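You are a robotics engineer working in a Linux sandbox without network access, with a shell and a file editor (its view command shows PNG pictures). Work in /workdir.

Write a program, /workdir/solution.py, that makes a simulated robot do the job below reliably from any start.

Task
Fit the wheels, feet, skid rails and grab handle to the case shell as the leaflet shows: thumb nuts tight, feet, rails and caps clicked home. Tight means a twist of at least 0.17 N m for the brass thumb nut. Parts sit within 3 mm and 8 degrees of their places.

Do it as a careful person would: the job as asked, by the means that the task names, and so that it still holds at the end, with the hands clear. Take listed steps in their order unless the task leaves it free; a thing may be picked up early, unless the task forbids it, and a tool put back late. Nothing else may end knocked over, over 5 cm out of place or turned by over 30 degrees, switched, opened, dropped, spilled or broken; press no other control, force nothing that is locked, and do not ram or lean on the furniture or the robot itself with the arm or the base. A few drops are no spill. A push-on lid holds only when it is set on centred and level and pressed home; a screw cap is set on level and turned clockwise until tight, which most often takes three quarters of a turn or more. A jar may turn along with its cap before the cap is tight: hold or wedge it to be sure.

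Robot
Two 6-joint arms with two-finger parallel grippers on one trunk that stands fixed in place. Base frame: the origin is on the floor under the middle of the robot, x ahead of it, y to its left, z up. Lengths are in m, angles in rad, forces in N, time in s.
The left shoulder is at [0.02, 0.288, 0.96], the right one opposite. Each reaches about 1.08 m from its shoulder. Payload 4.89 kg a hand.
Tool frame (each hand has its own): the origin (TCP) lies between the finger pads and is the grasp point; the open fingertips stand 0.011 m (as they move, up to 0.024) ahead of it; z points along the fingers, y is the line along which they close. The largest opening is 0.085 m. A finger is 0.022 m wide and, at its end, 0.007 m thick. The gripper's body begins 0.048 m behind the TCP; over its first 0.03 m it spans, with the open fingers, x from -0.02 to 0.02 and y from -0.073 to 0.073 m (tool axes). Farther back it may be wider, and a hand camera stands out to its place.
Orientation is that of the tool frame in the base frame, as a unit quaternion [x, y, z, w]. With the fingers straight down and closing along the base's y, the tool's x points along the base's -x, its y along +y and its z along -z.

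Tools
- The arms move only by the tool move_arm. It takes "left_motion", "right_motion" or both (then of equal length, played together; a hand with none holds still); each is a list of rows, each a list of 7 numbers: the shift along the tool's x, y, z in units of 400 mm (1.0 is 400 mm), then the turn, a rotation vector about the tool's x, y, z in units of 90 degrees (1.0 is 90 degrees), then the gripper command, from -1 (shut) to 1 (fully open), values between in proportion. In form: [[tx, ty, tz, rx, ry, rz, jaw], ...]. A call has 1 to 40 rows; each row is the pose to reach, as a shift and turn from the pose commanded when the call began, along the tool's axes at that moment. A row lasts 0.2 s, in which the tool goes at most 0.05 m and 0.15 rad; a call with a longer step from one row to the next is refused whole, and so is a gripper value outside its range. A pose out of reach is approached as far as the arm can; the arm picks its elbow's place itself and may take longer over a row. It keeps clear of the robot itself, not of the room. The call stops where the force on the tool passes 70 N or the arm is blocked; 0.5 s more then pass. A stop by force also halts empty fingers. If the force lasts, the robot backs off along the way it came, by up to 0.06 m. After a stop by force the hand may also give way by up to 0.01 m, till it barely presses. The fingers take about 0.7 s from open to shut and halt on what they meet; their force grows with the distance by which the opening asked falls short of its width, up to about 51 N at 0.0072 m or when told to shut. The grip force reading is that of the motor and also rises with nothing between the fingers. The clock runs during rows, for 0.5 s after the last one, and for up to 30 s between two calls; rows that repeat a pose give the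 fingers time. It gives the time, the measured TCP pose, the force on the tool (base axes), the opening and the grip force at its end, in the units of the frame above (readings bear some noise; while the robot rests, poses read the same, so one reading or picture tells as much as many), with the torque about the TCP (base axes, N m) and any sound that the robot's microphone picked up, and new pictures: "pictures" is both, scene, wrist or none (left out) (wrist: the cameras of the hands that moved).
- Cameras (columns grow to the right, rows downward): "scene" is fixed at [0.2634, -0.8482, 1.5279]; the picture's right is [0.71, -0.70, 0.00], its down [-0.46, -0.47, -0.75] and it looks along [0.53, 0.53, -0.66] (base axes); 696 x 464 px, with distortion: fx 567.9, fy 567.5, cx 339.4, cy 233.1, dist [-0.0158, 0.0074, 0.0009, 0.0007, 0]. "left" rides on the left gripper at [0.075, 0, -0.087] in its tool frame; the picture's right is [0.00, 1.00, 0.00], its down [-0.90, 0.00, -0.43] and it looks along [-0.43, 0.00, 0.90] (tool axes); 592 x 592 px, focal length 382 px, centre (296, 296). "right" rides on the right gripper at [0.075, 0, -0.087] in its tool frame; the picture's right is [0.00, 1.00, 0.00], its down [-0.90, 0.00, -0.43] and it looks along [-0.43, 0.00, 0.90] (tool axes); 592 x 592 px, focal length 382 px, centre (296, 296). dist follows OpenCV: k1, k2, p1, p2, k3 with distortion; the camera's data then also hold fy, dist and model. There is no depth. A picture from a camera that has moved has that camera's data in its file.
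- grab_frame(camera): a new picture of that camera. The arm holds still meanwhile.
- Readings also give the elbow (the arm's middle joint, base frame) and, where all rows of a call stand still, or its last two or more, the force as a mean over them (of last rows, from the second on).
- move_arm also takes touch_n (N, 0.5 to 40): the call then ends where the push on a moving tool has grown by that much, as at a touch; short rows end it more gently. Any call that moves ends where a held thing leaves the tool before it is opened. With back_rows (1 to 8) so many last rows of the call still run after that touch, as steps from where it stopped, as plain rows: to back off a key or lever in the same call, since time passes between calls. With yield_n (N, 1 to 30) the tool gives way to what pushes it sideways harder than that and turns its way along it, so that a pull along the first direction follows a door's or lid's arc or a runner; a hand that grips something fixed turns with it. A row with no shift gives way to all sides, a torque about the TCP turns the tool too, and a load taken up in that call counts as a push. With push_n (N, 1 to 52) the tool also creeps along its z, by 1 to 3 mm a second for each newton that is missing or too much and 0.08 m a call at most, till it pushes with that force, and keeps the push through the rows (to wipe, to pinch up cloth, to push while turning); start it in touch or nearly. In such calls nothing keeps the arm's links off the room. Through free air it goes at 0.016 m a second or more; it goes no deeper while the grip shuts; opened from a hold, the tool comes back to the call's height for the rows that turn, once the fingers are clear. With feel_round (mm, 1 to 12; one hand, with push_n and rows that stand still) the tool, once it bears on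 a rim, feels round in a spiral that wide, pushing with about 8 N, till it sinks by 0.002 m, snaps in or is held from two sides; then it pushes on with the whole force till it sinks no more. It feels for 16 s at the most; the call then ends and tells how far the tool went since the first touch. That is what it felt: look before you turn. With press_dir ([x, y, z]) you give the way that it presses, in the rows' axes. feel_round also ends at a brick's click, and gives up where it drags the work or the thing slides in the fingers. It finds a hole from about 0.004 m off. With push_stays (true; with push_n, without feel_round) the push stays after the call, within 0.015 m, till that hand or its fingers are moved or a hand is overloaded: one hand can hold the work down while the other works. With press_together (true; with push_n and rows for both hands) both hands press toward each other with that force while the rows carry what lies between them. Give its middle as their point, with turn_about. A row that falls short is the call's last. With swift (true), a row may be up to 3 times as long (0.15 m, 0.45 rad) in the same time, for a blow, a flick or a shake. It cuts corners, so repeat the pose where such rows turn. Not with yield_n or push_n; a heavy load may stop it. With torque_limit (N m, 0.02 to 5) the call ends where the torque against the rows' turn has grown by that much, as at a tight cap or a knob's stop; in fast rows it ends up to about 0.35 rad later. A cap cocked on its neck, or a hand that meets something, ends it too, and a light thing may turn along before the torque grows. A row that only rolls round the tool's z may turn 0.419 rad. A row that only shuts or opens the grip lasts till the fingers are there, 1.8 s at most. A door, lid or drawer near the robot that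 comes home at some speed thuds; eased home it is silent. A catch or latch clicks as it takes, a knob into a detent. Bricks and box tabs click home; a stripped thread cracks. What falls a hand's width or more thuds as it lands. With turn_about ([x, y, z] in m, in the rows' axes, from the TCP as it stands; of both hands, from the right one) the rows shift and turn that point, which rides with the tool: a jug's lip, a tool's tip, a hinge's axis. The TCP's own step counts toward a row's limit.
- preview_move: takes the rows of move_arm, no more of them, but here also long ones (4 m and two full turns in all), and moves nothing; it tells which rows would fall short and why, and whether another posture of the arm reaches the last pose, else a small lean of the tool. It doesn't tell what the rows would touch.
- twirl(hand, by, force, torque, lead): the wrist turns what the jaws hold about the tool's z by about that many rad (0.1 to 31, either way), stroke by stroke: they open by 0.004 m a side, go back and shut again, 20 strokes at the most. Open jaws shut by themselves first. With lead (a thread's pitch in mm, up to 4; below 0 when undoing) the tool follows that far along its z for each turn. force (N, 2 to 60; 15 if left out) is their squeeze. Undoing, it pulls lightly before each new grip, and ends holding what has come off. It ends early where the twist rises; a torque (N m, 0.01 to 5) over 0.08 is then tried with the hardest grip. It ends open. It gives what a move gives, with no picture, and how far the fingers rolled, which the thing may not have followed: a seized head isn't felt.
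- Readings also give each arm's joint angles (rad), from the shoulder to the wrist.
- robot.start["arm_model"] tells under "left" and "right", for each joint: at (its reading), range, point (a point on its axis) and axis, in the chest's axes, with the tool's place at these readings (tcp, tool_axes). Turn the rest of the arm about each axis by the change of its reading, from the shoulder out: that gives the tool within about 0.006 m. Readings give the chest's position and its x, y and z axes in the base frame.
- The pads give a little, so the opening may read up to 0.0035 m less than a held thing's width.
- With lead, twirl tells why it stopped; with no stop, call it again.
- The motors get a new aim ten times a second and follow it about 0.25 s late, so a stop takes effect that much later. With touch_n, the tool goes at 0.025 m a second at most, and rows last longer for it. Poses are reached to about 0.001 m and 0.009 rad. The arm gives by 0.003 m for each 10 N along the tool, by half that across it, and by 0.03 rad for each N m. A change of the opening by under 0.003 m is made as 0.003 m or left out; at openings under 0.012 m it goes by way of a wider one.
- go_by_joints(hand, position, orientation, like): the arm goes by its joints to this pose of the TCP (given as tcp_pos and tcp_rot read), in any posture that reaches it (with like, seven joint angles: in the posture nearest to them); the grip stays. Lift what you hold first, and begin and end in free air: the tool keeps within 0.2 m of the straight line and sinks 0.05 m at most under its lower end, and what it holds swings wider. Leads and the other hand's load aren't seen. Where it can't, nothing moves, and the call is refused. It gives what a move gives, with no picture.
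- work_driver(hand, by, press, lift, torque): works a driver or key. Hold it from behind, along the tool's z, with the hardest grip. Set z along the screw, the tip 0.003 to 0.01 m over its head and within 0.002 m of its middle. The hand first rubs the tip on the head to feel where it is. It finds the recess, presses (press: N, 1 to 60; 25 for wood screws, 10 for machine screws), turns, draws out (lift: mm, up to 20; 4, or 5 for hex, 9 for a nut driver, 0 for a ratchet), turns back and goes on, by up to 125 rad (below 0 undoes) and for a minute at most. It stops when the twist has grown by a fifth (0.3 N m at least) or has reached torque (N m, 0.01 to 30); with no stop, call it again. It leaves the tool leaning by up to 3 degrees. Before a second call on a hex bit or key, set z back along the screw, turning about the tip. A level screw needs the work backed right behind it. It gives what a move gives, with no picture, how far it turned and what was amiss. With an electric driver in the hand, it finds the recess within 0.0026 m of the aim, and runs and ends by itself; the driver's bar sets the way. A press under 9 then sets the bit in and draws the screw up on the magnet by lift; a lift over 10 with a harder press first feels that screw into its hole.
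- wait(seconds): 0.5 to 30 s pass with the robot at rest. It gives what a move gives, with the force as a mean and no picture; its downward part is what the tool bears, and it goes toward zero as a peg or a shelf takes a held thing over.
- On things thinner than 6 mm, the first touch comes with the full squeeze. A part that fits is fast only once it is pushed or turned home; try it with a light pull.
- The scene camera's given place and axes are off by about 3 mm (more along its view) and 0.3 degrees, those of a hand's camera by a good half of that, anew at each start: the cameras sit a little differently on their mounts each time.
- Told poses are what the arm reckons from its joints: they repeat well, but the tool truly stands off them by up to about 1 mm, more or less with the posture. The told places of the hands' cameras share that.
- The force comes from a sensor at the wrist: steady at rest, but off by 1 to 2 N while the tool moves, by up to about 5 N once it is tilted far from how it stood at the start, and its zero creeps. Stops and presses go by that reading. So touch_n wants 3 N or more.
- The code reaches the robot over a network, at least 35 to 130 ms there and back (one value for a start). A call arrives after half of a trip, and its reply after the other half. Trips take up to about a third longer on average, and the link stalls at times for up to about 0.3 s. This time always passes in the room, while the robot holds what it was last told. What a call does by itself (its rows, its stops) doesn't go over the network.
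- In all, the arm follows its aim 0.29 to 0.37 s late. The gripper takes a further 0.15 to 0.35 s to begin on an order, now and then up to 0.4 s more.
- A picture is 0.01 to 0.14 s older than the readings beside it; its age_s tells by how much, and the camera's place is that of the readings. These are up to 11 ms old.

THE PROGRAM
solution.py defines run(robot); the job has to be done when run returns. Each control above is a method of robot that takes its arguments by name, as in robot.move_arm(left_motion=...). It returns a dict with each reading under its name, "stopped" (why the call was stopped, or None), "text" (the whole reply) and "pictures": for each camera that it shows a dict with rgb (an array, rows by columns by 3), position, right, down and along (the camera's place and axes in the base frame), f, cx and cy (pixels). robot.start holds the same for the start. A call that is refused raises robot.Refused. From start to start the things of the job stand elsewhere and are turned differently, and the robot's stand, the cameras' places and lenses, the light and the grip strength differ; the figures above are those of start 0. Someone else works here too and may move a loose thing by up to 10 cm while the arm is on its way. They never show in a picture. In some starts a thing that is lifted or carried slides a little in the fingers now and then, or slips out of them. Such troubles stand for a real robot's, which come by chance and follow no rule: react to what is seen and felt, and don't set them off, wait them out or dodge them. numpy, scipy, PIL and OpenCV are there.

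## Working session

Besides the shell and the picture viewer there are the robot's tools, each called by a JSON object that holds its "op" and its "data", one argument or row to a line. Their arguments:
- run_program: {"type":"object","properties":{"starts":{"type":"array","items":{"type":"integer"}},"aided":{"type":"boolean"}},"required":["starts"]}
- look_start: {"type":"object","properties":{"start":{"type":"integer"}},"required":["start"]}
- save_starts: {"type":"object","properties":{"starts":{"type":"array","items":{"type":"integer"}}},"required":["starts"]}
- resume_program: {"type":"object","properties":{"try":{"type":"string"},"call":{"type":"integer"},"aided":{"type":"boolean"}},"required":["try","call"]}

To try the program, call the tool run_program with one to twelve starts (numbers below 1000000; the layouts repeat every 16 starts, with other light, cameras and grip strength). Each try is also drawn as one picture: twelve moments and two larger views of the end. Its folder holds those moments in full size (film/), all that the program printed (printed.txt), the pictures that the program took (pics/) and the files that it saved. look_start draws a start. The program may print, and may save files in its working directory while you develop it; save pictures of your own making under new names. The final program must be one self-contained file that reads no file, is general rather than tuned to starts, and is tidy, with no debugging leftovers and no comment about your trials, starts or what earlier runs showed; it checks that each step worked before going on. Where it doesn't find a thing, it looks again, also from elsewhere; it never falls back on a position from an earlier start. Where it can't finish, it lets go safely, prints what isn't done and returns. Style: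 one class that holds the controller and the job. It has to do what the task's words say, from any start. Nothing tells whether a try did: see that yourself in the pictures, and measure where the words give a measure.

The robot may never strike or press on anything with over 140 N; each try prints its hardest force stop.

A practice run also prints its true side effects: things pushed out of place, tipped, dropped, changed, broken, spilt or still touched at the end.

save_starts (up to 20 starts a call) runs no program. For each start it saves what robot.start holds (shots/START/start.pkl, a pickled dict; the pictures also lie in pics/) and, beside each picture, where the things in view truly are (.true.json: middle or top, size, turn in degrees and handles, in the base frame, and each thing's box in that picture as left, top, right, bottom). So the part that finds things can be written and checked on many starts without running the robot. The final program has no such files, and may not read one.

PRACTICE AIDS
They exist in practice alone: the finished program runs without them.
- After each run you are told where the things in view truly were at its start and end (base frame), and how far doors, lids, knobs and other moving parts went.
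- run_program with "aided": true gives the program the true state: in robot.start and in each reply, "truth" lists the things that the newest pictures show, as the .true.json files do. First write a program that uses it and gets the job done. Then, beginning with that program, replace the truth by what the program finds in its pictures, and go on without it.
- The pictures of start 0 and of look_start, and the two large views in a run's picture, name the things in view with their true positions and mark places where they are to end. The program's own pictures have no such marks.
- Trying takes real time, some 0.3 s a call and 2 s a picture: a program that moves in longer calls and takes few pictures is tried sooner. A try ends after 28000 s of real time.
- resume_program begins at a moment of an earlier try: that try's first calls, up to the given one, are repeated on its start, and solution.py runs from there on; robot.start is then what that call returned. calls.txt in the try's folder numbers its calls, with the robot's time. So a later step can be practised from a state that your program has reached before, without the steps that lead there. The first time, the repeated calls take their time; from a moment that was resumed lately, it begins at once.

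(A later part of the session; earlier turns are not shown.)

```bash
cd /workdir && cat src/f_job.py
```

```text
# ---------------------------------------------------------------- the controller and the job

PATIENCE = 20
ON_TABLE = np.array([1, 1, 0, 0, 0, 0.5])
PARKED = {'left': upright_tool((0.45, 0.55, 1.05)), 'right': upright_tool((0.45, -0.55, 1.05))}
LOOKOUTS = {'right': [(0.69, -0.08, -45, 0), (0.76, -0.08, 40, 10), (0.69, -0.33, 45, 0), (0.8, -0.33, -35, 12),
                      (0.69, -0.6, -45, 0), (0.78, -0.6, 35, 10)],
            'left': [(0.69, 0.16, -45, 0), (0.78, 0.1, 40, 12), (0.69, 0.42, 45, 0), (0.79, 0.38, -35, 12)]}


class CaseFitter:
    class Setback(Exception):
        """A step didn't go as planned."""

    def __init__(self, robot):
        self.robot = robot
        self.tool, self.opening, self.jaw = {}, {}, dict.fromkeys(HANDS, 1.0)
        self.mount_error = dict.fromkeys(HANDS, np.eye(4))
        self.gain, self.calibrated, self.in_doubt = {}, False, True
        self.surveys = self.clicks = self.wall = 0
        self.shell = self.held = self.table = self.leaflet = self.berth = None
        self.loose, self.racks, self.fitted, self.used_spots, self.vain_looks = [], [], [], [], []
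        self.note(robot.start)

    # ------------------------------------------------------------ moving

    def note(self, reply):
        self.reply = reply
        self.clicks += any(text.startswith('heard') and ('snap' in text or 'click' in text)
                           for text in reply['text'].splitlines())
        for hand in HANDS:
            self.tool[hand] = frame(reply[hand + '_tcp_pos'], Rotation.from_quat(reply[hand + '_tcp_rot']).as_matrix())
            self.opening[hand] = reply[hand + '_opening']
        return reply

    def play(self, hand, rows, **options):
        """Plays rows of one hand's motion. Gives the reason if it is stopped on the way."""
        reason = self.note(self.robot.move_arm(**{hand + '_motion': np.array(rows).tolist()}, **options))['stopped']
        if reason and 'left the tool' in reason:
            raise self.Setback(f'a part slipped from the {hand} hand')
        return reason

    def follow(self, hand, poses, pictures='none', **options):
        """Moves the tool through poses. Gives the reason if it is stopped on the way."""
        poses = list(poses)
        while poses:
            back, previous, rows = inverse(self.tool[hand]), self.tool[hand], []
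            while poses and len(rows) < 40 and np.linalg.norm(turn_vector((back @ previous)[:3, :3])) < 1.5:
                previous, *further = line(previous, poses[0])
                if not further:
                    poses.pop(0)
                step = back @ previous
                rows.append([*step[:3, 3] / 0.4, *turn_vector(step[:3, :3]) / (math.pi / 2), self.jaw[hand]])
            reason = self.play(hand, rows, pictures='none' if poses else pictures, **options)
            if reason:
                return reason
        return None

    def move(self, hand, poses, **options):
        """Moves through free air."""
        reason = self.follow(hand, poses, **options)
        if reason:
            raise self.Setback(f'the {hand} hand was stopped: {reason}')

    def set_opening(self, hand, opening):
        """Sets the opening that the next rows ask for."""
        self.jaw[hand] = min(2 * opening / FULL_OPENING - 1, 1.0)

    def open_to(self, hand, opening):
        self.set_opening(hand, opening)
        self.follow(hand, [self.tool[hand]])

    def rise(self, hand, height):
        self.move(hand, [within_reach(hand, pose)
                         for pose in line(self.tool[hand], shifted(self.tool[hand], EZ * height), 12 * MM)])

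    def route(self, hand, goal):
        """A way up, across and down to a tool pose, as low as the things on the table allow."""
        heights = np.maximum(grown(self.heights(), 8), TABLE + 60 * MM) + 14 * MM
        heights[:, :self.wall] = 2
        points = np.vstack([*hand_points(self.opening[hand]), *hand_points((self.jaw[hand] + 1) / 2 * FULL_OPENING)])[::3]
        if self.held:
            points = np.vstack([points, apply(self.held.hold, self.held.sort.body.points[::5])])
        for height in max(self.tool[hand][2, 3], goal[2, 3]) + np.arange(15) * 0.02:
            up, down = ([within_reach(hand, pose) for pose in line(end, shifted(end, EZ * (height - end[2, 3])), 0.03)]
                        for end in (self.tool[hand], goal))
            first, last = arm_posture(hand, np.array([up[-1], down[-1]]))[0]
            count = 3 * math.ceil(max(np.linalg.norm(up[-1][:3, 3] - down[-1][:3, 3]) / 0.04,
                                      np.abs(last - first).max() / 0.11, 0.5))
            across = [tool_pose(hand, joints) for joints in np.linspace(first, last, count + 1)]
            where = placed_points(hand, np.array(across), points)
            if (where[..., 2] > heights[cells(where)]).all():
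                return up + [up[-1]] + across[3::3] + down[::-1] + [goal]
        raise self.Setback(f'no free way for the {hand} hand')

    def way_to(self, hand, goal):
        """Sends the other hand aside and gives this hand's route."""
        other = HANDS[hand == 'left']
        if np.linalg.norm(self.tool[other][:3, 3] - PARKED[other][:3, 3]) > 0.02:
            self.move(other, self.route(other, PARKED[other]))
        return self.route(hand, goal)

    def look(self, hand, poses=()):
        """Moves through the poses, comes to rest and gives the hand camera's view."""
        poses = list(poses) or [self.tool[hand]]
        self.move(hand, poses + poses[-1:] * 2, pictures='wrist')
        picture = self.reply['pictures'][hand]
        view = Record(hand=hand, pose=camera_pose(picture) @ self.mount_error[hand], f=picture['f'],
                      centre=np.array([picture['cx'], picture['cy']]) - 0.5, rgb=picture['rgb'],
                      image=GAMMA[picture['rgb']], tool=self.tool[hand],
                      gripper=gripper_body(max(round(self.opening[hand] / MM), 0)))
        if self.gain:
            self.label(view)
        return view

    def look_at(self, hand, point, near, distance, sight=-EZ):
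        """Looks at a point as nearly along a line of sight as the arm can, in a posture like that of a tool pose, and
        from farther off only if it has to."""
        attitudes = np.array([upright_tool((0, 0, 0), *angles) for angles in lattice((-180, -45), (165, 45), 15) * DEGREE])
        slants = np.arccos(np.minimum(sight @ attitudes[:, :3, :3] @ CLEAR_SIGHT, 1))
        maps = self.room(self.heights() + 10 * MM)
        for further in np.arange(5) * 0.07:
            options = shifted(attitudes, point - attitudes[:, :3, :3] @ ((distance + further) * CLEAR_SIGHT + CAMERA))
            change = np.abs(arm_posture(hand, options)[0] - arm_posture(hand, near)[0]).sum(1)
            costs = np.where(reachable(hand, options), 2 * slants + 0.3 * change, np.inf)
            costs += crowding(hand, options, hand_points(FULL_OPENING), maps)
            if np.isfinite(costs.min()):
                return self.look(hand, self.way_to(hand, options[costs.argmin()]))
        raise self.Setback('no place to look from')

    # ------------------------------------------------------------ what is where

    def things(self):
        """Every known thing that isn't held, the fitted ones at their seats."""
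        assembly = [self.shell, *self.fitted] if self.shell else []
        for part in assembly[1:]:
            part.pose = self.shell.pose @ part.seat
        return [thing for thing in [*assembly, *self.racks, *self.loose] if thing is not self.held]

    def heights(self, without=()):
        """The map of how high things stand."""
        if self.shell is None:
            return np.full(MAP_SHAPE, TABLE + 0.15, np.float32)
        heights = TABLE + self.leaflet
        for thing in self.things():
            if not any(thing is other for other in without):
                stamp(heights, thing.sort.body, thing.pose)
        return heights

    def room(self, heights):
        """The map of heights with the wall beside the table, widened by each margin."""
        heights = np.where(np.arange(MAP_SHAPE[1]) < self.wall + 10, np.float32(2), heights)
        return [grown(heights, reach) for reach, _ in MARGINS]

    def screens(self, thing):
        """The bodies that may hide a thing."""
        screens = [(other.sort.body, other.pose, 0.4 * MM) for other in self.things() if other is not thing]
        if self.held and self.held is not thing:
            screens.append((self.held.sort.body, self.tool[self.held.hand] @ self.held.hold, MM))
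        return screens

    def label(self, view):
        view.labels = colour_labels(view.rgb, self.gain[view.hand])
        view.labels[grown(silhouette(view, view.gripper, view.tool), 4) > 0] = UNSEEN

    def balance(self, views):
        """Takes each camera's colour cast from the table."""
        for hand in HANDS:
            colours = np.vstack([from_above(view, view.rgb[:340], TABLE)[150:330:3, 150:720:3].reshape(-1, 3)
                                 for view in views if view.hand == hand]).astype(float)
            plain = colours[(colours.min(1) > 60) & (colours.min(1) > 0.6 * colours.max(1))]
            self.gain[hand] = (TABLE_COLOUR / np.median(plain, axis=0)).astype(np.float32)
        for view in views:
            self.label(view)

    def map_room(self, views):
        """Finds the table's top, the heights of the leaflet on it, and how far the arm may swing past its right end."""
        every = range(BLUE, WOOD + 1)
        self.table = largest_patch(grown((colour_share(views, (BLUE, TEAL), every, TABLE) > 0.6).astype(np.uint8), -2))
        paper = largest_patch((colour_share(views, (WHITE, GREY), every, TABLE) > 0.6) & (grown(self.table, -6) > 0))
        self.wall = max(int(self.table.any(0).argmax() - 0.12 / CELL), 1)
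        behind = np.maximum.accumulate(paper, axis=0)
        self.leaflet = grown(np.minimum(np.cumsum(behind, axis=0) * 2.5 * CELL, 0.3).astype(np.float32), 2)

    def measure(self, views, thing, *searches, enough=1, **options):
        """Fits a thing in the views that show most of it, with one search after the other, each a doubt and a spread
        in pixels. Gives its pose and how well it matches."""
        body, screens = thing.sort.body, self.screens(thing)
        shown = [len(visible_edges(view, body, thing.pose, screens)) for view in views]
        views = [views[k] for k in np.argsort(shown)[::-1][:3] if shown[k] >= max(8, 0.3 * max(shown))]
        best, best_match = thing.pose, 0
        for doubt, spread in searches if views else ():
            pose, edges = fit_pose(views, body, thing.pose, doubt, screens, spread=spread, **options)
            match = (edges + colour_match(views, thing.sort, pose, screens)) / 2
            if match > best_match + 0.025:
                best, best_match = pose, match
                self.last_fit = (views, body, pose, screens, edges, 2 * match - edges)  # DEV
            if match > enough:
                break
        return best, best_match

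    def guesses(self, views, sort, resting, area, rise=0):
        """Things of one sort that the views may show resting in one way, each fitted and rated."""
        for guess in likely_poses(views, sort, resting, area):
            middle = apply(guess, sort.body.middle)
            same_both_ways = sort is not SHELL and abs(resting[2, 2]) > 0.999
            for angle in range(0, 180, 45) if sort is WHEEL else (0,) if same_both_ways else (0, 180):
                thing = Record(sort=sort, pose=turned(guess, EZ * angle * DEGREE, middle))
                spread = 3 + (70 + 30 * rise) * sort.body.radius
                thing.pose, thing.match = self.measure(views, thing, ((10, 10, rise, 0, 0, 5), spread),
                                                       ((10, 10, rise, 0, 0, 10), spread + 10), enough=0.75)
                yield thing

    def find(self, views, sorts, area):
        """The missing things of some sorts that the views show within an area, resting as they came."""
        candidates = []
        for sort in sorted(sorts, key=lambda sort: -sort.body.radius):
            for thing in list(self.guesses(self.unexplained(views, sort) if self.shell else views, sort, sort.comes, area)):
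                candidates.append(thing)
                if thing.match > 0.7:
                    area = area & ~grown(footprint(sort.body, thing.pose), 2)
        found, taken = [], np.zeros(MAP_SHAPE, np.uint8)
        for thing in sorted(candidates, key=lambda candidate: -candidate.match):
            own = footprint(thing.sort.body, thing.pose)
            wanted = self.missing(thing.sort) > sum(other.sort is thing.sort for other in found)
            if thing.match > 0.55 and wanted and taken[own > 0].mean() < 0.25:
                found.append(thing)
                taken |= own
        self.candidates = candidates  # DEV
        return found

    def missing(self, sort):
        return sort.count - sum(part.sort is sort for part in self.loose + self.fitted)

    def still_there(self, views, thing):
        pose, thing.match = self.measure(views, thing, (3 * ON_TABLE, 6))
        if thing.match > 0.58:
            thing.pose = pose
        return thing.match > 0.58

    def find_shell(self, views):
        """Finds the shell; later on, wherever it may have been moved to with what is fitted to it."""
        if self.shell is None:
            shells = self.find(views, [SHELL], self.table)
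            if not shells:
                raise self.Setback('the shell is not to be seen')
            self.shell, = shells
            return
        shell, last, fits = self.shell, self.shell.pose, []
        for start in [last, *likely_poses(views, SHELL, SHELL.comes, self.table)]:
            shell.pose = start @ HALF_TURN[int(start[:3, 0] @ last[:3, 0] < 0)]
            for search in (10 * ON_TABLE, 16), (2 * ON_TABLE, 5):
                shell.pose, match = self.measure(views, shell, search)
            fits.append((shell.pose, match))
        self.dev('shell fits', [(round(m, 2), ((p - last)[:2, 3] * 1000).round(1)) for p, m in fits])  # DEV
        shell.pose, shell.match = max(fits, key=lambda fit: fit[1])
        if shell.match < 0.6:
            shell.pose = last
            raise self.Setback('the shell is not to be seen')

    def unexplained(self, views, sort, margin=25):
        """The views without the known things that share a part's colours, and without the room beyond a margin of so
        many cells round the table."""
        area, rest_of_views = grown(self.table & (self.leaflet == 0), margin), []
        for view in views:
            shown = in_picture(view, area) | silhouette(view, SHELL.body, self.shell.pose)
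            labels = np.where(shown | (view.labels == BLUE), view.labels, UNSEEN).astype(np.uint8)
            for thing in self.things():
                if {*sort.colours} & {*thing.sort.colours}:
                    explained = np.isin(labels, [*thing.sort.colours, *{*sort.colours} & {*thing.sort.trim}])
                    labels[(grown(silhouette(view, thing.sort.body, thing.pose), 2) > 0) & explained] = UNSEEN
            rest_of_views.append(Record(**{**vars(view), 'labels': labels}))
        return rest_of_views

    def strays(self, views, sort):
        """The middles of patches in a part's colour that no known thing explains, the largest first."""
        views = self.unexplained(views, sort, -2)
        ground = np.minimum(self.heights([*self.loose, *self.fitted]), TABLE + SHELL_TOP * MM)
        patches = []
        for height in TABLE + np.array([8, 22, 48, 66, 88]) * MM:
            share = colour_share(views, sort.colours, (BLUE, WOOD, TEAL), height)
            zone = self.table & (self.leaflet == 0) & (height > ground) & (height < ground + 55 * MM)
            _, _, sizes, middles = cv2.connectedComponentsWithStats(grown((share > 0.55) & zone, -1))
            patches += [(size[-1], np.r_[middle[::-1] * CELL + MAP_CORNER, height])
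                        for size, middle in zip(sizes[1:], middles[1:])]
        points = []
        self.patches = []  # DEV
        for _, point in sorted(patches, key=lambda patch: -patch[0]):
            if all(np.linalg.norm((point - other)[:2]) > max(sort.body.radius, 25 * MM) for other in points):
                points.append(point)
                self.patches.append((_, point))  # DEV
        return points

    def identify(self, sort, point, expected=()):
        """Looks at a place from several sides. Gives the part of this sort that lies there in any way, or None."""
        hand = nearest_hand(point)
        self.set_opening(hand, FULL_OPENING)
        views = [self.look_at(hand, point, self.tool[hand], 0.17 + 1.3 * sort.body.radius, sight) for sight in SIGHTS]
        return self.recognise(self.unexplained(views, sort), sort, point, expected)

    def refined(self, views, sort, pose):
        """Things fitted from a rough pose: in any attitude and, if that is nearly a way of resting, in that way."""
        free = Record(sort=sort, pose=pose, bonus=-0.05)
        free.pose, free.match = self.measure(views, free, ((2, 2, 2, 3, 3, 3), 5), ((5, 5, 5, 10, 10, 10), 12),
                                             ((8, 8, 10, 20, 20, 20), 25))
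        ups = [symmetry[:3, :3] @ resting[2, :3] for resting in sort.rests for symmetry in sort.spins]
        up = free.pose[:3, :3] @ max(ups, key=lambda way: way @ free.pose[2, :3])
        if up[2] < math.cos(10 * DEGREE):
            return [free]
        level = Record(sort=sort, pose=turned(free.pose, swing(up, EZ), apply(free.pose, sort.body.middle)), bonus=0)
        above = apply(level.pose, sort.body.vertices)[:, 2].min() - TABLE
        on_table = -6 * MM < above < 2.5 * MM
        level.pose[2, 3] -= above * on_table
        level.pose, level.match = self.measure(views, level, ((2, 2, 0 if on_table else 2, 0, 0, 1), 4))
        return [free, level]

    @staticmethod
    def rated(views, thing, bounds):
        """Rates a guess by its match, less for edges that it leaves unexplained and for lying above or within the
        ground, which is given by its upper and lower bounds."""
        sort = thing.sort
        points = apply(thing.pose, np.vstack([sort.body.points, sort.body.vertices]))
        afloat, sunk = ((points[:, 2] - heights[cells(points)]).min() / MM for heights in bounds)
        thing.rating = (thing.match + thing.bonus - 0.03 * np.clip(max(afloat, -sunk) - 1.2, 0, 4)
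                        + 0.02 * same_way_up(sort, sort.comes, thing.pose)
                        - 0.3 * (stray_edges(views, sort.body, thing.pose) if thing.match > 0.4 else 1))
        return thing

    def recognise(self, views, sort, point, expected=()):
        """The part of a sort that the views show near a point: in one of the expected poses, at rest in another way or
        leaning on something. None if there is none."""
        area = np.zeros(MAP_SHAPE, np.uint8)
        area[cells(point)] = 1
        area = grown(area, round((25 * MM + sort.body.radius / 2) / CELL))
        ground = self.heights()
        levels = np.unique(np.round(np.percentile(ground[area > 0] - TABLE, (15, 50, 85), method='lower'), 2))
        at_rest = [thing for resting in sort.rests for level in levels
                   for thing in self.guesses(views, sort, shifted(resting, EZ * level), area, 4)]
        poses = [thing.pose for thing in sorted(at_rest, key=lambda thing: -thing.match)[:6]]
        poses += [*expected, *tumbled_poses(views, sort, point)]
        bounds, guesses = (grown(ground, 1), grown(ground, -2)), []
        for angle in (90, 45, 0):
            guesses += [self.rated(views, thing, bounds) for pose in poses for thing in self.refined(views, sort, pose)]
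            first = max(guesses, key=lambda thing: thing.rating).pose
            poses = [turned(first, axis * degrees * DEGREE, apply(first, sort.body.middle))
                     for axis in first[:3, :2].T for degrees in range(0, 360, angle or 360)]
        self.last_guesses = guesses  # DEV
        best, *rivals = sorted(guesses, key=lambda thing: -thing.rating)
        for rival in rivals:
            if rival.rating > best.rating - 0.1 and not same_way_up(sort, rival.pose, best.pose):
                screens = self.screens(rival)
                holds, gains = (thing.rating + 0.25 * telling_edges(views, sort.body, thing.pose, other.pose, screens)
                                for thing, other in ((best, rival), (rival, best)))
                self.dev('  duel', best.pose[2, :3].round(1), (holds - best.rating) * 4, rival.pose[2, :3].round(1), (gains - rival.rating) * 4)  # DEV
                best = rival if gains > holds else best
        self.dev('identify', sort.name, point, f'=> {best.match:.2f}/{best.rating:.2f}', best.pose[2, :3].round(2), '|', *[f'{t.match:.2f}/{t.rating:.2f}{t.pose[2, :3].round(1)}' for t in sorted(guesses, key=lambda t: -t.rating) if not same_way_up(sort, t.pose, best.pose)][:2])  # DEV
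        self.last_fit = (views, sort.body, best.pose, self.screens(best), best.match, best.rating); self.dev_fit('identified', best, best.pose, 0)  # DEV
        return best if best.match > 0.63 else None

    def search(self, views):
        """Finds missing parts wherever and however they lie. Places that were looked at in vain come last."""
        for sort in sorted(STEPS, key=lambda sort: -sort.body.radius):
            points = self.strays(views, sort) if self.missing(sort) else []
            points = sorted((point for point in points if stretch(nearest_hand(point), point) < 1.15), key=lambda point: sum(
                name == sort.name and np.linalg.norm((point - spot)[:2]) < 20 * MM for name, spot in self.vain_looks))
            for point in points[:self.missing(sort) + 2]:
                part = self.identify(sort, point) if self.missing(sort) else None
                if part and all(np.linalg.norm(apply(part.pose, sort.body.middle) - apply(other.pose, sort.body.middle))
                                > 12 * MM for other in self.things() if other.sort is sort):
                    self.loose.append(part)
                elif self.missing(sort):
                    self.vain_looks.append((sort.name, point))

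    def calibrate(self, views):
        """Finds how each camera sits on its mount, so that all views agree on where the things are."""
        things = [self.shell, *self.loose]
        told = [view.pose for view in views]
        doubt = np.r_[np.tile(np.repeat([2 * MM, 0.2 * DEGREE], 3), 2),
                      np.tile(np.repeat([0.25 * MM, 0.04 * DEGREE], 3), len(views)), np.ones(3 * len(things))]
        errors, first_thing = np.zeros(len(doubt)), 12 + 6 * len(views)
        for spread in (5, 4, 3, 2, 1.5, 1.5):
            normal, pull = np.diag(doubt ** -2.0), -errors / doubt ** 2
            for v, view in enumerate(views):
                camera = twist_map(view.pose[:3, :3], view.pose[:3, 3])
                for t, thing in enumerate(things):
                    index = visible_edges(view, thing.sort.body, thing.pose, self.screens(thing))
                    rows, offsets, _ = edge_equations(view, thing.sort.body, thing.pose, index, spread)
                    own = twist_map(np.eye(3), thing.pose[:3, 3])[:, [0, 1, 5]]
                    rows = rows @ np.c_[-camera, -camera, own] * (1 if thing is self.shell else 0.5)
                    where = np.r_[6 * HANDS.index(view.hand) + np.arange(6), 12 + 6 * v + np.arange(6),
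                                  first_thing + 3 * t + np.arange(3)]
                    normal[np.ix_(where, where)] += rows.T @ rows
                    pull[where] += rows.T @ offsets * (1 if thing is self.shell else 0.5)
            normal[first_thing + 2::3, first_thing + 2::3] += np.eye(len(things)) * 400
            step = np.linalg.solve(normal, pull)
            errors[:first_thing] += step[:first_thing]
            for thing, (x, y, yaw) in zip(things, step[first_thing:].reshape(-1, 3)):
                thing.pose = shifted(turned(thing.pose, EZ * yaw, thing.pose[:3, 3]), (x, y, 0))
            mounts = [frame(error[:3], turn(error[3:])) for error in errors[:first_thing].reshape(-1, 6)]
            self.mount_error = dict(zip(HANDS, mounts))
            for view, pose, own_error in zip(views, told, mounts[2:]):
                view.pose = pose @ self.mount_error[view.hand] @ own_error
        self.calibrated = True
        self.dev('mount', errors[:12] * 1000, 'per view', errors[12:first_thing].reshape(-1, 6).std(0) * 1000)  # DEV

    def survey(self):
        """Looks over the whole table, from slightly other places each time, and takes stock."""
        views, aside = [], 30 * MM * math.sin(2.4 * self.surveys)
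        for hand, lookouts in LOOKOUTS.items():
            self.set_opening(hand, FULL_OPENING)
            for x, y, yaw, lean in lookouts:
                tool = upright_tool((x, y + aside, 1.05), yaw * DEGREE + 10 * aside, lean * DEGREE)
                views.append(self.look(hand, self.way_to(hand, tool)))
        self.surveys += 1
        if not self.gain:
            self.balance(views)
        self.map_room(views)
        self.racks = find_racks(views, self.table & (self.leaflet == 0))
        self.find_shell(views)
        if not self.calibrated:
            self.loose = self.find(views, STEPS, grown(self.table & (self.leaflet == 0), -8))
            self.calibrate(views)
        self.loose = [part for part in self.loose if self.still_there(views, part)]
        self.dev('missing', [(sort.name, self.missing(sort)) for sort in STEPS if self.missing(sort)])  # DEV
        self.search(views)
        self.dev_things()  # DEV
```

```bash
cd /workdir && sed -n 1,280p src/g_job.py
```

```text
    # ------------------------------------------------------------ taking and setting down

    def plan(self, part, start, targets, seating=False, grips=None):
        """The cheapest hand and hold for moving a part from a pose to one of some others; its cost is infinite if
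        there is none."""
        sort, best, spins = part.sort, Record(cost=np.inf), np.array(part.sort.spins)
        at_target = self.room(self.heights([part, *self.fitted] if part is self.shell else [part]))
        own = self.heights() if part is self.shell else np.zeros(MAP_SHAPE, np.float32)
        stamp(own, sort.body, start)
        at_start = [np.maximum(heights, own) for heights in at_target]
        drop = EZ * (sort.drop * MM if seating else 0 if part is self.shell else LEAST_DROP)
        targets = np.vstack([shifted(target, drop) @ spins for target in targets])
        for pinch in sort.grips[:1 if seating else None] if grips is None else grips:
            ends = [Record(poses=start @ spins, points=hand_points(pinch.width + 2 * TAKE_GAP, pinch.width),
                           maps=at_start, limits={'skew': 0.5}),
                    Record(poses=targets, points=releasing_points(pinch.width),
                           maps=at_target, limits={'dip': 0.4} if seating else {})]
            for hand in HANDS:
                cost, picks = best_hold(hand, pinch, ends, best.cost)
                if picks:
                    best = Record(cost=cost, part=part, hand=hand, pinch=pinch, start=picks[0][0],
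                                  take=picks[0][1], target=shifted(picks[1][0], -drop))
        return best

    def plan_seating(self, part, start):
        return self.plan(part, start, [self.shell.pose @ seat for seat in self.free_seats(part.sort)], True)

    def free_seats(self, sort):
        return [seat for seat in sort.seats if not any(
            part.sort is sort and np.linalg.norm((part.seat - seat)[:3, 3]) < 10 * MM for part in self.fitted)]

    def places(self, part, resting, hands, keep_out=0):
        """Spot by spot, the best first, the poses in which a part could rest free on the table in one way."""
        free = self.table & (self.heights([part]) < TABLE + MM) & (keep_out == 0)
        space = cv2.distanceTransform(free, cv2.DIST_L2, 5) * CELL
        spots = np.argwhere(space[::8, ::8] > 30 * MM) * 8 * CELL + MAP_CORNER
        costs = (10 * sum(np.maximum(stretch(hand, spots) - 0.78, 0) for hand in hands)
                 + 15 * np.maximum(80 * MM + part.sort.body.radius / 2 - space[cells(spots)], 0)
                 + np.linalg.norm(spots - part.pose[:2, 3], axis=1)
                 + sum(0.15 * (np.linalg.norm(spots - spot, axis=1) < 50 * MM) for spot in self.used_spots))
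        for _ in range(min(8, len(spots))):
            spot = spots[costs.argmin()]
            costs[np.linalg.norm(spots - spot, axis=1) < 60 * MM] += 100
            poses = [pose for pose in yawed(part.sort, resting, spot)
                     if space[cells(apply(pose, part.sort.body.vertices))].min() > 14 * MM]
            if poses:
                yield poses

    def take(self, plan):
        """Looks at a part from close by and again just before the fingers reach it, grips it and measures how it sits
        in the fingers."""
        part, hand, width, body = plan.part, plan.hand, plan.pinch.width, plan.part.sort.body
        part.pose, views = plan.start, []
        self.set_opening(hand, width + 2 * TAKE_GAP)
        for sight in (-EZ, *SIGHTS[1:]):
            views.append(self.look_at(hand, apply(part.pose, body.middle), plan.take, 0.17 + 0.8 * body.radius, sight))
            pose, match = self.measure(views, part, (3 * ON_TABLE, 8), (10 * ON_TABLE, 25))
            self.dev_fit('seen', part, pose, match)  # DEV
            if match > 0.55:
                break
        else:
            raise self.Setback(f'the {part.sort.name} is not where it was')
        self.check_neighbours(views[0], part)
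        grasp = pose @ inverse(part.pose) @ plan.take
        part.pose = pose
        view = self.look(hand, self.way_to(hand, shifted(grasp, EZ * 30 * MM)))
        pose, match = self.measure([view], part, (ON_TABLE, 6))
        self.dev_fit('near', part, pose, match)  # DEV
        if part is not self.shell and match < 0.4:
            raise self.Setback(f'the {part.sort.name} has moved')
        self.follow(hand, line(self.tool[hand], grasp, 4 * MM), touch_n=6)
        self.dev('down to grasp', self.reply['stopped'], (self.tool[hand] - grasp)[2, 3] * 1000)  # DEV
        if self.reply['stopped'] and (self.tool[hand] - grasp)[2, 3] > 1.5 * MM:
            raise self.Setback(f'the fingers met something beside the {part.sort.name}')
        self.set_opening(hand, 0)
        view = self.look(hand)
        pose, match = self.measure([view], part, ((0.7, 2, 0.4, 0.5, 0.5, 2), 8), ((4, 4, 1, 1, 1, 4), 25),
                                   axes=level_axes(grasp))
        self.dev_fit('gripped', part, pose, match)  # DEV
        if not plan.pinch.least < self.opening[hand] < width + 4 * MM:
            raise self.Setback(f'the fingers missed the {part.sort.name}')
        if part is self.shell or match < 0.5:
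            pose = part.pose
        part.pose, part.hand, part.width, part.hold = pose, hand, width, inverse(view.tool) @ pose
        self.held, self.loose = part, [other for other in self.loose if other is not part]

    def check_neighbours(self, view, part):
        """Calls for a new survey, once for each, where other loose parts are no longer in their places."""
        for other in self.loose:
            if other is not part and not hasattr(other, 'doubted') and shows_bare_table(view, other.sort.body, other.pose):
                other.doubted = True
                raise self.Setback(f'a {other.sort.name} has moved')

    def holds(self):
        return self.held is not None and self.opening[self.held.hand] > 3 * MM

    def check_hold(self, view):
        """Measures anew how the held part sits in the fingers."""
        part = self.held
        if not self.holds():
            raise self.Setback(f'the {part.sort.name} is no longer in the fingers')
        part.pose = view.tool @ part.hold
        pose, match = self.measure([view], part, ((0.4, 0.4, 0.3, 0.4, 0.6, 0.4), 4), ((1, 0.5, 4, 0.5, 2, 0.5), 12),
                                   ((3, 0.5, 6, 0.5, 5, 0.5), 30), axes=level_axes(view.tool),
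                                   centre=apply(view.tool, EZ * 15 * MM))
        self.dev_fit('in hand', part, pose, match)  # DEV
        part.hold = inverse(view.tool) @ pose

    def track_shell(self, view, focus):
        """Measures the shell anew, most exactly at a point given in its frame. Tells whether the view shows enough
        of it."""
        shell = self.shell
        if len(visible_edges(view, SHELL.body, shell.pose, self.screens(shell))) < 70:
            return False
        pose, match = self.measure([view], shell, (2 * ON_TABLE, 6), (10 * ON_TABLE, 30))
        self.dev_fit('shell', shell, pose, match)  # DEV
        if match > 0.68:
            pose = fit_pose([view], SHELL.body, pose, (1, 1, 1, 0.1, 0.1, 0.3), self.screens(shell), spread=2.5)[0]
            level = spin(heading(pose))
            shell.pose = shifted(level, (*(apply(pose, focus) - apply(level, focus))[:2], TABLE))
        return match > 0.68

    def check_shell(self, view, focus=(0, 0, 0)):
        """Measures the shell in a view or, if that shows too little of it, in a look from above."""
        if not self.track_shell(view, focus):
            middle = apply(self.shell.pose, np.array(focus) * 0.7)
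            if not self.track_shell(self.look_at(view.hand, middle, view.tool, 0.33), focus):
                raise self.Setback('the shell is not where it was')
            self.move(view.hand, self.way_to(view.hand, view.tool))

    def over(self, seat, height, offset=(0, 0)):
        """The tool pose that holds the part some mm over its seat."""
        return shifted(self.shell.pose @ seat, np.array([*offset, height]) * MM) @ inverse(self.held.hold)

    def feel_down(self, goal, force=6):
        hand = self.held.hand
        return self.follow(hand, line(self.tool[hand], goal, 3 * MM), touch_n=force)

    def insert(self, seat):
        """Lets the held part down onto its seat, trying round about where it stays on top of a peg."""
        hand, sort = self.held.hand, self.held.sort
        mouth = seat[:3, 3] + EZ * sort.entry * MM
        view = self.look(hand, self.way_to(hand, within_reach(hand, self.over(seat, sort.entry + 40))))
        self.check_hold(view)
        self.check_shell(view, mouth)
        for offset in SEARCH:
            self.feel_down(self.over(seat, sort.entry + 9, offset))
            view = self.look(hand)
            self.check_hold(view)
            if sort is NUT and self.held.hold[2, 2] > -math.cos(3 * DEGREE):
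                raise self.Setback('the thumb nut has tilted in the fingers')
            self.track_shell(view, mouth)
            for height in (4.5, 2):
                self.feel_down(self.over(seat, sort.entry + height, offset))
            self.dev('off', self.misfit(seat) * 1000)  # DEV
            self.feel_down(self.over(seat, sort.drop or -2, offset))
            self.dev('down', sort.name, self.reply['stopped'], self.misfit(seat) * 1000)  # DEV
            if self.misfit(seat)[2] < sort.slack * MM:
                return
        raise self.Setback(f'the {sort.name} does not go on')

    def misfit(self, seat):
        """Where the held part is, seen from its seat."""
        return (self.tool[self.held.hand] @ self.held.hold)[:3, 3] - (self.shell.pose @ seat)[:3, 3]

    def let_go(self, part):
        """Opens the fingers a little and lifts them clear."""
        self.held = None
        self.open_to(part.hand, part.width + 2 * RELEASE_GAP)
        self.rise(part.hand, 60 * MM)

    def set_down(self, pose):
        """Sets the held part down on the table, or lets it go just above it if the fingers would touch first."""
        part = self.held
        above = within_reach(part.hand, shifted(pose, EZ * 30 * MM) @ inverse(part.hold))
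        self.check_hold(self.look(part.hand, self.way_to(part.hand, above)))
        tool = pose @ inverse(part.hold)
        lift = max(TABLE + MM - apply(tool, np.vstack(hand_points(part.width)))[:, 2].min(), -1.5 * MM)
        self.feel_down(shifted(tool, EZ * (lift + 6 * MM)))
        self.feel_down(shifted(tool, EZ * lift), 3)
        self.dev('set down', part.sort.name, pose[:3, 3], pose[2, :3], lift * 1000, ((self.tool[part.hand] @ part.hold)[2, 3] - pose[2, 3]) * 1000)  # DEV
        self.let_go(part)
        self.used_spots.append(pose[:2, 3])
        found = self.identify(part.sort, apply(pose, part.sort.body.middle), [pose])
        if not found:
            raise self.Setback(f'the {part.sort.name} is not where it was set down')
        self.loose.append(found)

    def put_away(self):
        """Sets the held part down wherever there is room."""
        part, lift = self.held, EZ * (LEAST_DROP + 3 * MM)
        pinch = Record(holds=inverse(part.hold)[None], costs=np.zeros(1))
        end = Record(points=releasing_points(part.width), maps=self.room(self.heights()), limits={'skew': 0.15})
        for resting in part.sort.stages + part.sort.rests[1:]:
            for poses in self.places(part, resting, [part.hand]):
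                end.poses = shifted(np.vstack([pose @ np.array(part.sort.spins) for pose in poses]), lift)
                picks = best_hold(part.hand, pinch, [end])[1]
                if picks:
                    return self.set_down(shifted(picks[0][0], -lift))
        raise self.Setback(f'no room for the {part.sort.name}')

    def shift(self, plans):
        """Carries out the first of some plans that can be carried out. Tells whether there was one."""
        plan = next((plan for plan in plans if np.isfinite(plan.cost)), None)
        if plan:
            self.dev('shift', plan.part.sort.name, plan.hand, plan.cost, 'from', plan.start[2, :3], 'to', plan.target[2, :3], 'tilt', math.degrees(math.acos(min(-plan.take[2, 2], 1))))  # DEV
            self.take(plan)
            self.set_down(plan.target)
        return plan is not None

    def leads_on(self, part, pose):
        """Whether a part that was set down in this pose could be seated next, or righted by a further stage."""
        sort = part.sort
        if same_way_up(sort, sort.comes, pose):
            return np.isfinite(self.plan_seating(part, pose).cost)
        if not same_way_up(sort, nearest_rest(sort, pose), pose):
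            return True
        return any(np.isfinite(self.plan(part, pose, yawed(sort, stage, pose[:2, 3])).cost)
                   for stage in stages_to(sort, pose)[:-1])

    def staging_plans(self, part):
        """Plans that set a part down where a hand can take it on toward its seat, as far righted as can be."""
        seat = self.shell.pose @ self.free_seats(part.sort)[0]
        for stage in stages_to(part.sort, part.pose):
            upright = same_way_up(part.sort, stage, part.sort.comes)
            hands = {nearest_hand(pose[:3, 3]) for pose in (part.pose, seat if upright else part.pose)}
            for poses in self.places(part, stage, hands):
                if np.isfinite(self.plan(part, part.pose, poses).cost):
                    poses = [pose for pose in poses if self.leads_on(part, pose)]
                    if poses:
                        yield self.plan(part, part.pose, poses)

    def moving_plans(self, part, keep_out=0):
        """Plans that move a part to a roomy place: with the same side up, or else gripped anyhow as it lies."""
        sort, hands = part.sort, [nearest_hand(part.pose[:3, 3])]
        for poses in self.places(part, nearest_rest(sort, part.pose), hands, keep_out):
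            yield self.plan(part, part.pose, poses)
        places = list(self.places(part, rest(sort.body, part.pose[2, :3]), hands, keep_out))[:3]
        for pinch, poses in product(rough_grips(sort.body, part.pose), places):
            yield self.plan(part, part.pose, poses, grips=[pinch])

    def astray(self, part):
        """Whether a part leans on something or lies on the shell."""
        on_shell = footprint(SHELL.body, self.shell.pose)[cells(apply(part.pose, part.sort.body.middle))]
        return on_shell or not same_way_up(part.sort, nearest_rest(part.sort, part.pose), part.pose)

    def clearing_plans(self, part):
        """Plans that take a part off what it lies on, move its neighbours away, but not from under it, or just move
        it elsewhere."""
        if self.astray(part):
            yield from self.moving_plans(part)
        own = footprint(part.sort.body, part.pose)
        distances, top = cv2.distanceTransform(1 - own, cv2.DIST_L2, 5) * CELL, part.pose[2, 3]
        gaps = [distances[footprint(other.sort.body, other.pose) > 0].min() for other in self.loose]
        for gap, other in sorted(zip(gaps, self.loose), key=lambda pair: pair[0]):
            if other is not part and gap < 70 * MM and not (gap == 0 and self.astray(part) and other.pose[2, 3] < top):
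                yield from self.moving_plans(other, distances < 90 * MM)
        if not self.astray(part):
            yield from self.moving_plans(part)

    # ------------------------------------------------------------ bringing the shell within reach

    def berths(self):
        """The places for the shell from which the arms can do the rest of the job, the best first, each with the
        parts that lie in the way there."""
        start = self.shell.pose
        steps = np.vstack([np.zeros(3), lattice((-22, -26, -18), (4, 22, 18), 2) * (0.01, 0.01, 5 * DEGREE)])
        goals = level_poses(start[:2, 3] + steps[:, :2], heading(start) + steps[:, 2])
        costs = 3 * np.linalg.norm(steps[:, :2], axis=1) + 0.6 * np.abs(steps[:, 2]) + 0.8 * steps.any(1)
        corners = goals[:, None, :3, 3] + rectangle(-163, 163, -95, 95, 0) * MM @ goals[:, :3, :3].transpose(0, 2, 1)
        costs[(self.table[cells(corners)] == 0).any(1) & steps.any(1)] = np.inf
        for sort in (NUT, *STEPS[:3], *STEPS[5:]):
            parts = [part.pose[:3, 3] for part in self.loose if part.sort is sort]
            for seat in self.free_seats(sort):
                live = np.isfinite(costs)
                costs[live] += np.min([seat_effort(hand, goals[live], sort, seat)
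                                       + 3 * (sum(stretch(hand, part) > 1 for part in parts) / max(len(parts), 1))
                                       for hand in HANDS], axis=0)
        live = np.isfinite(costs)
```

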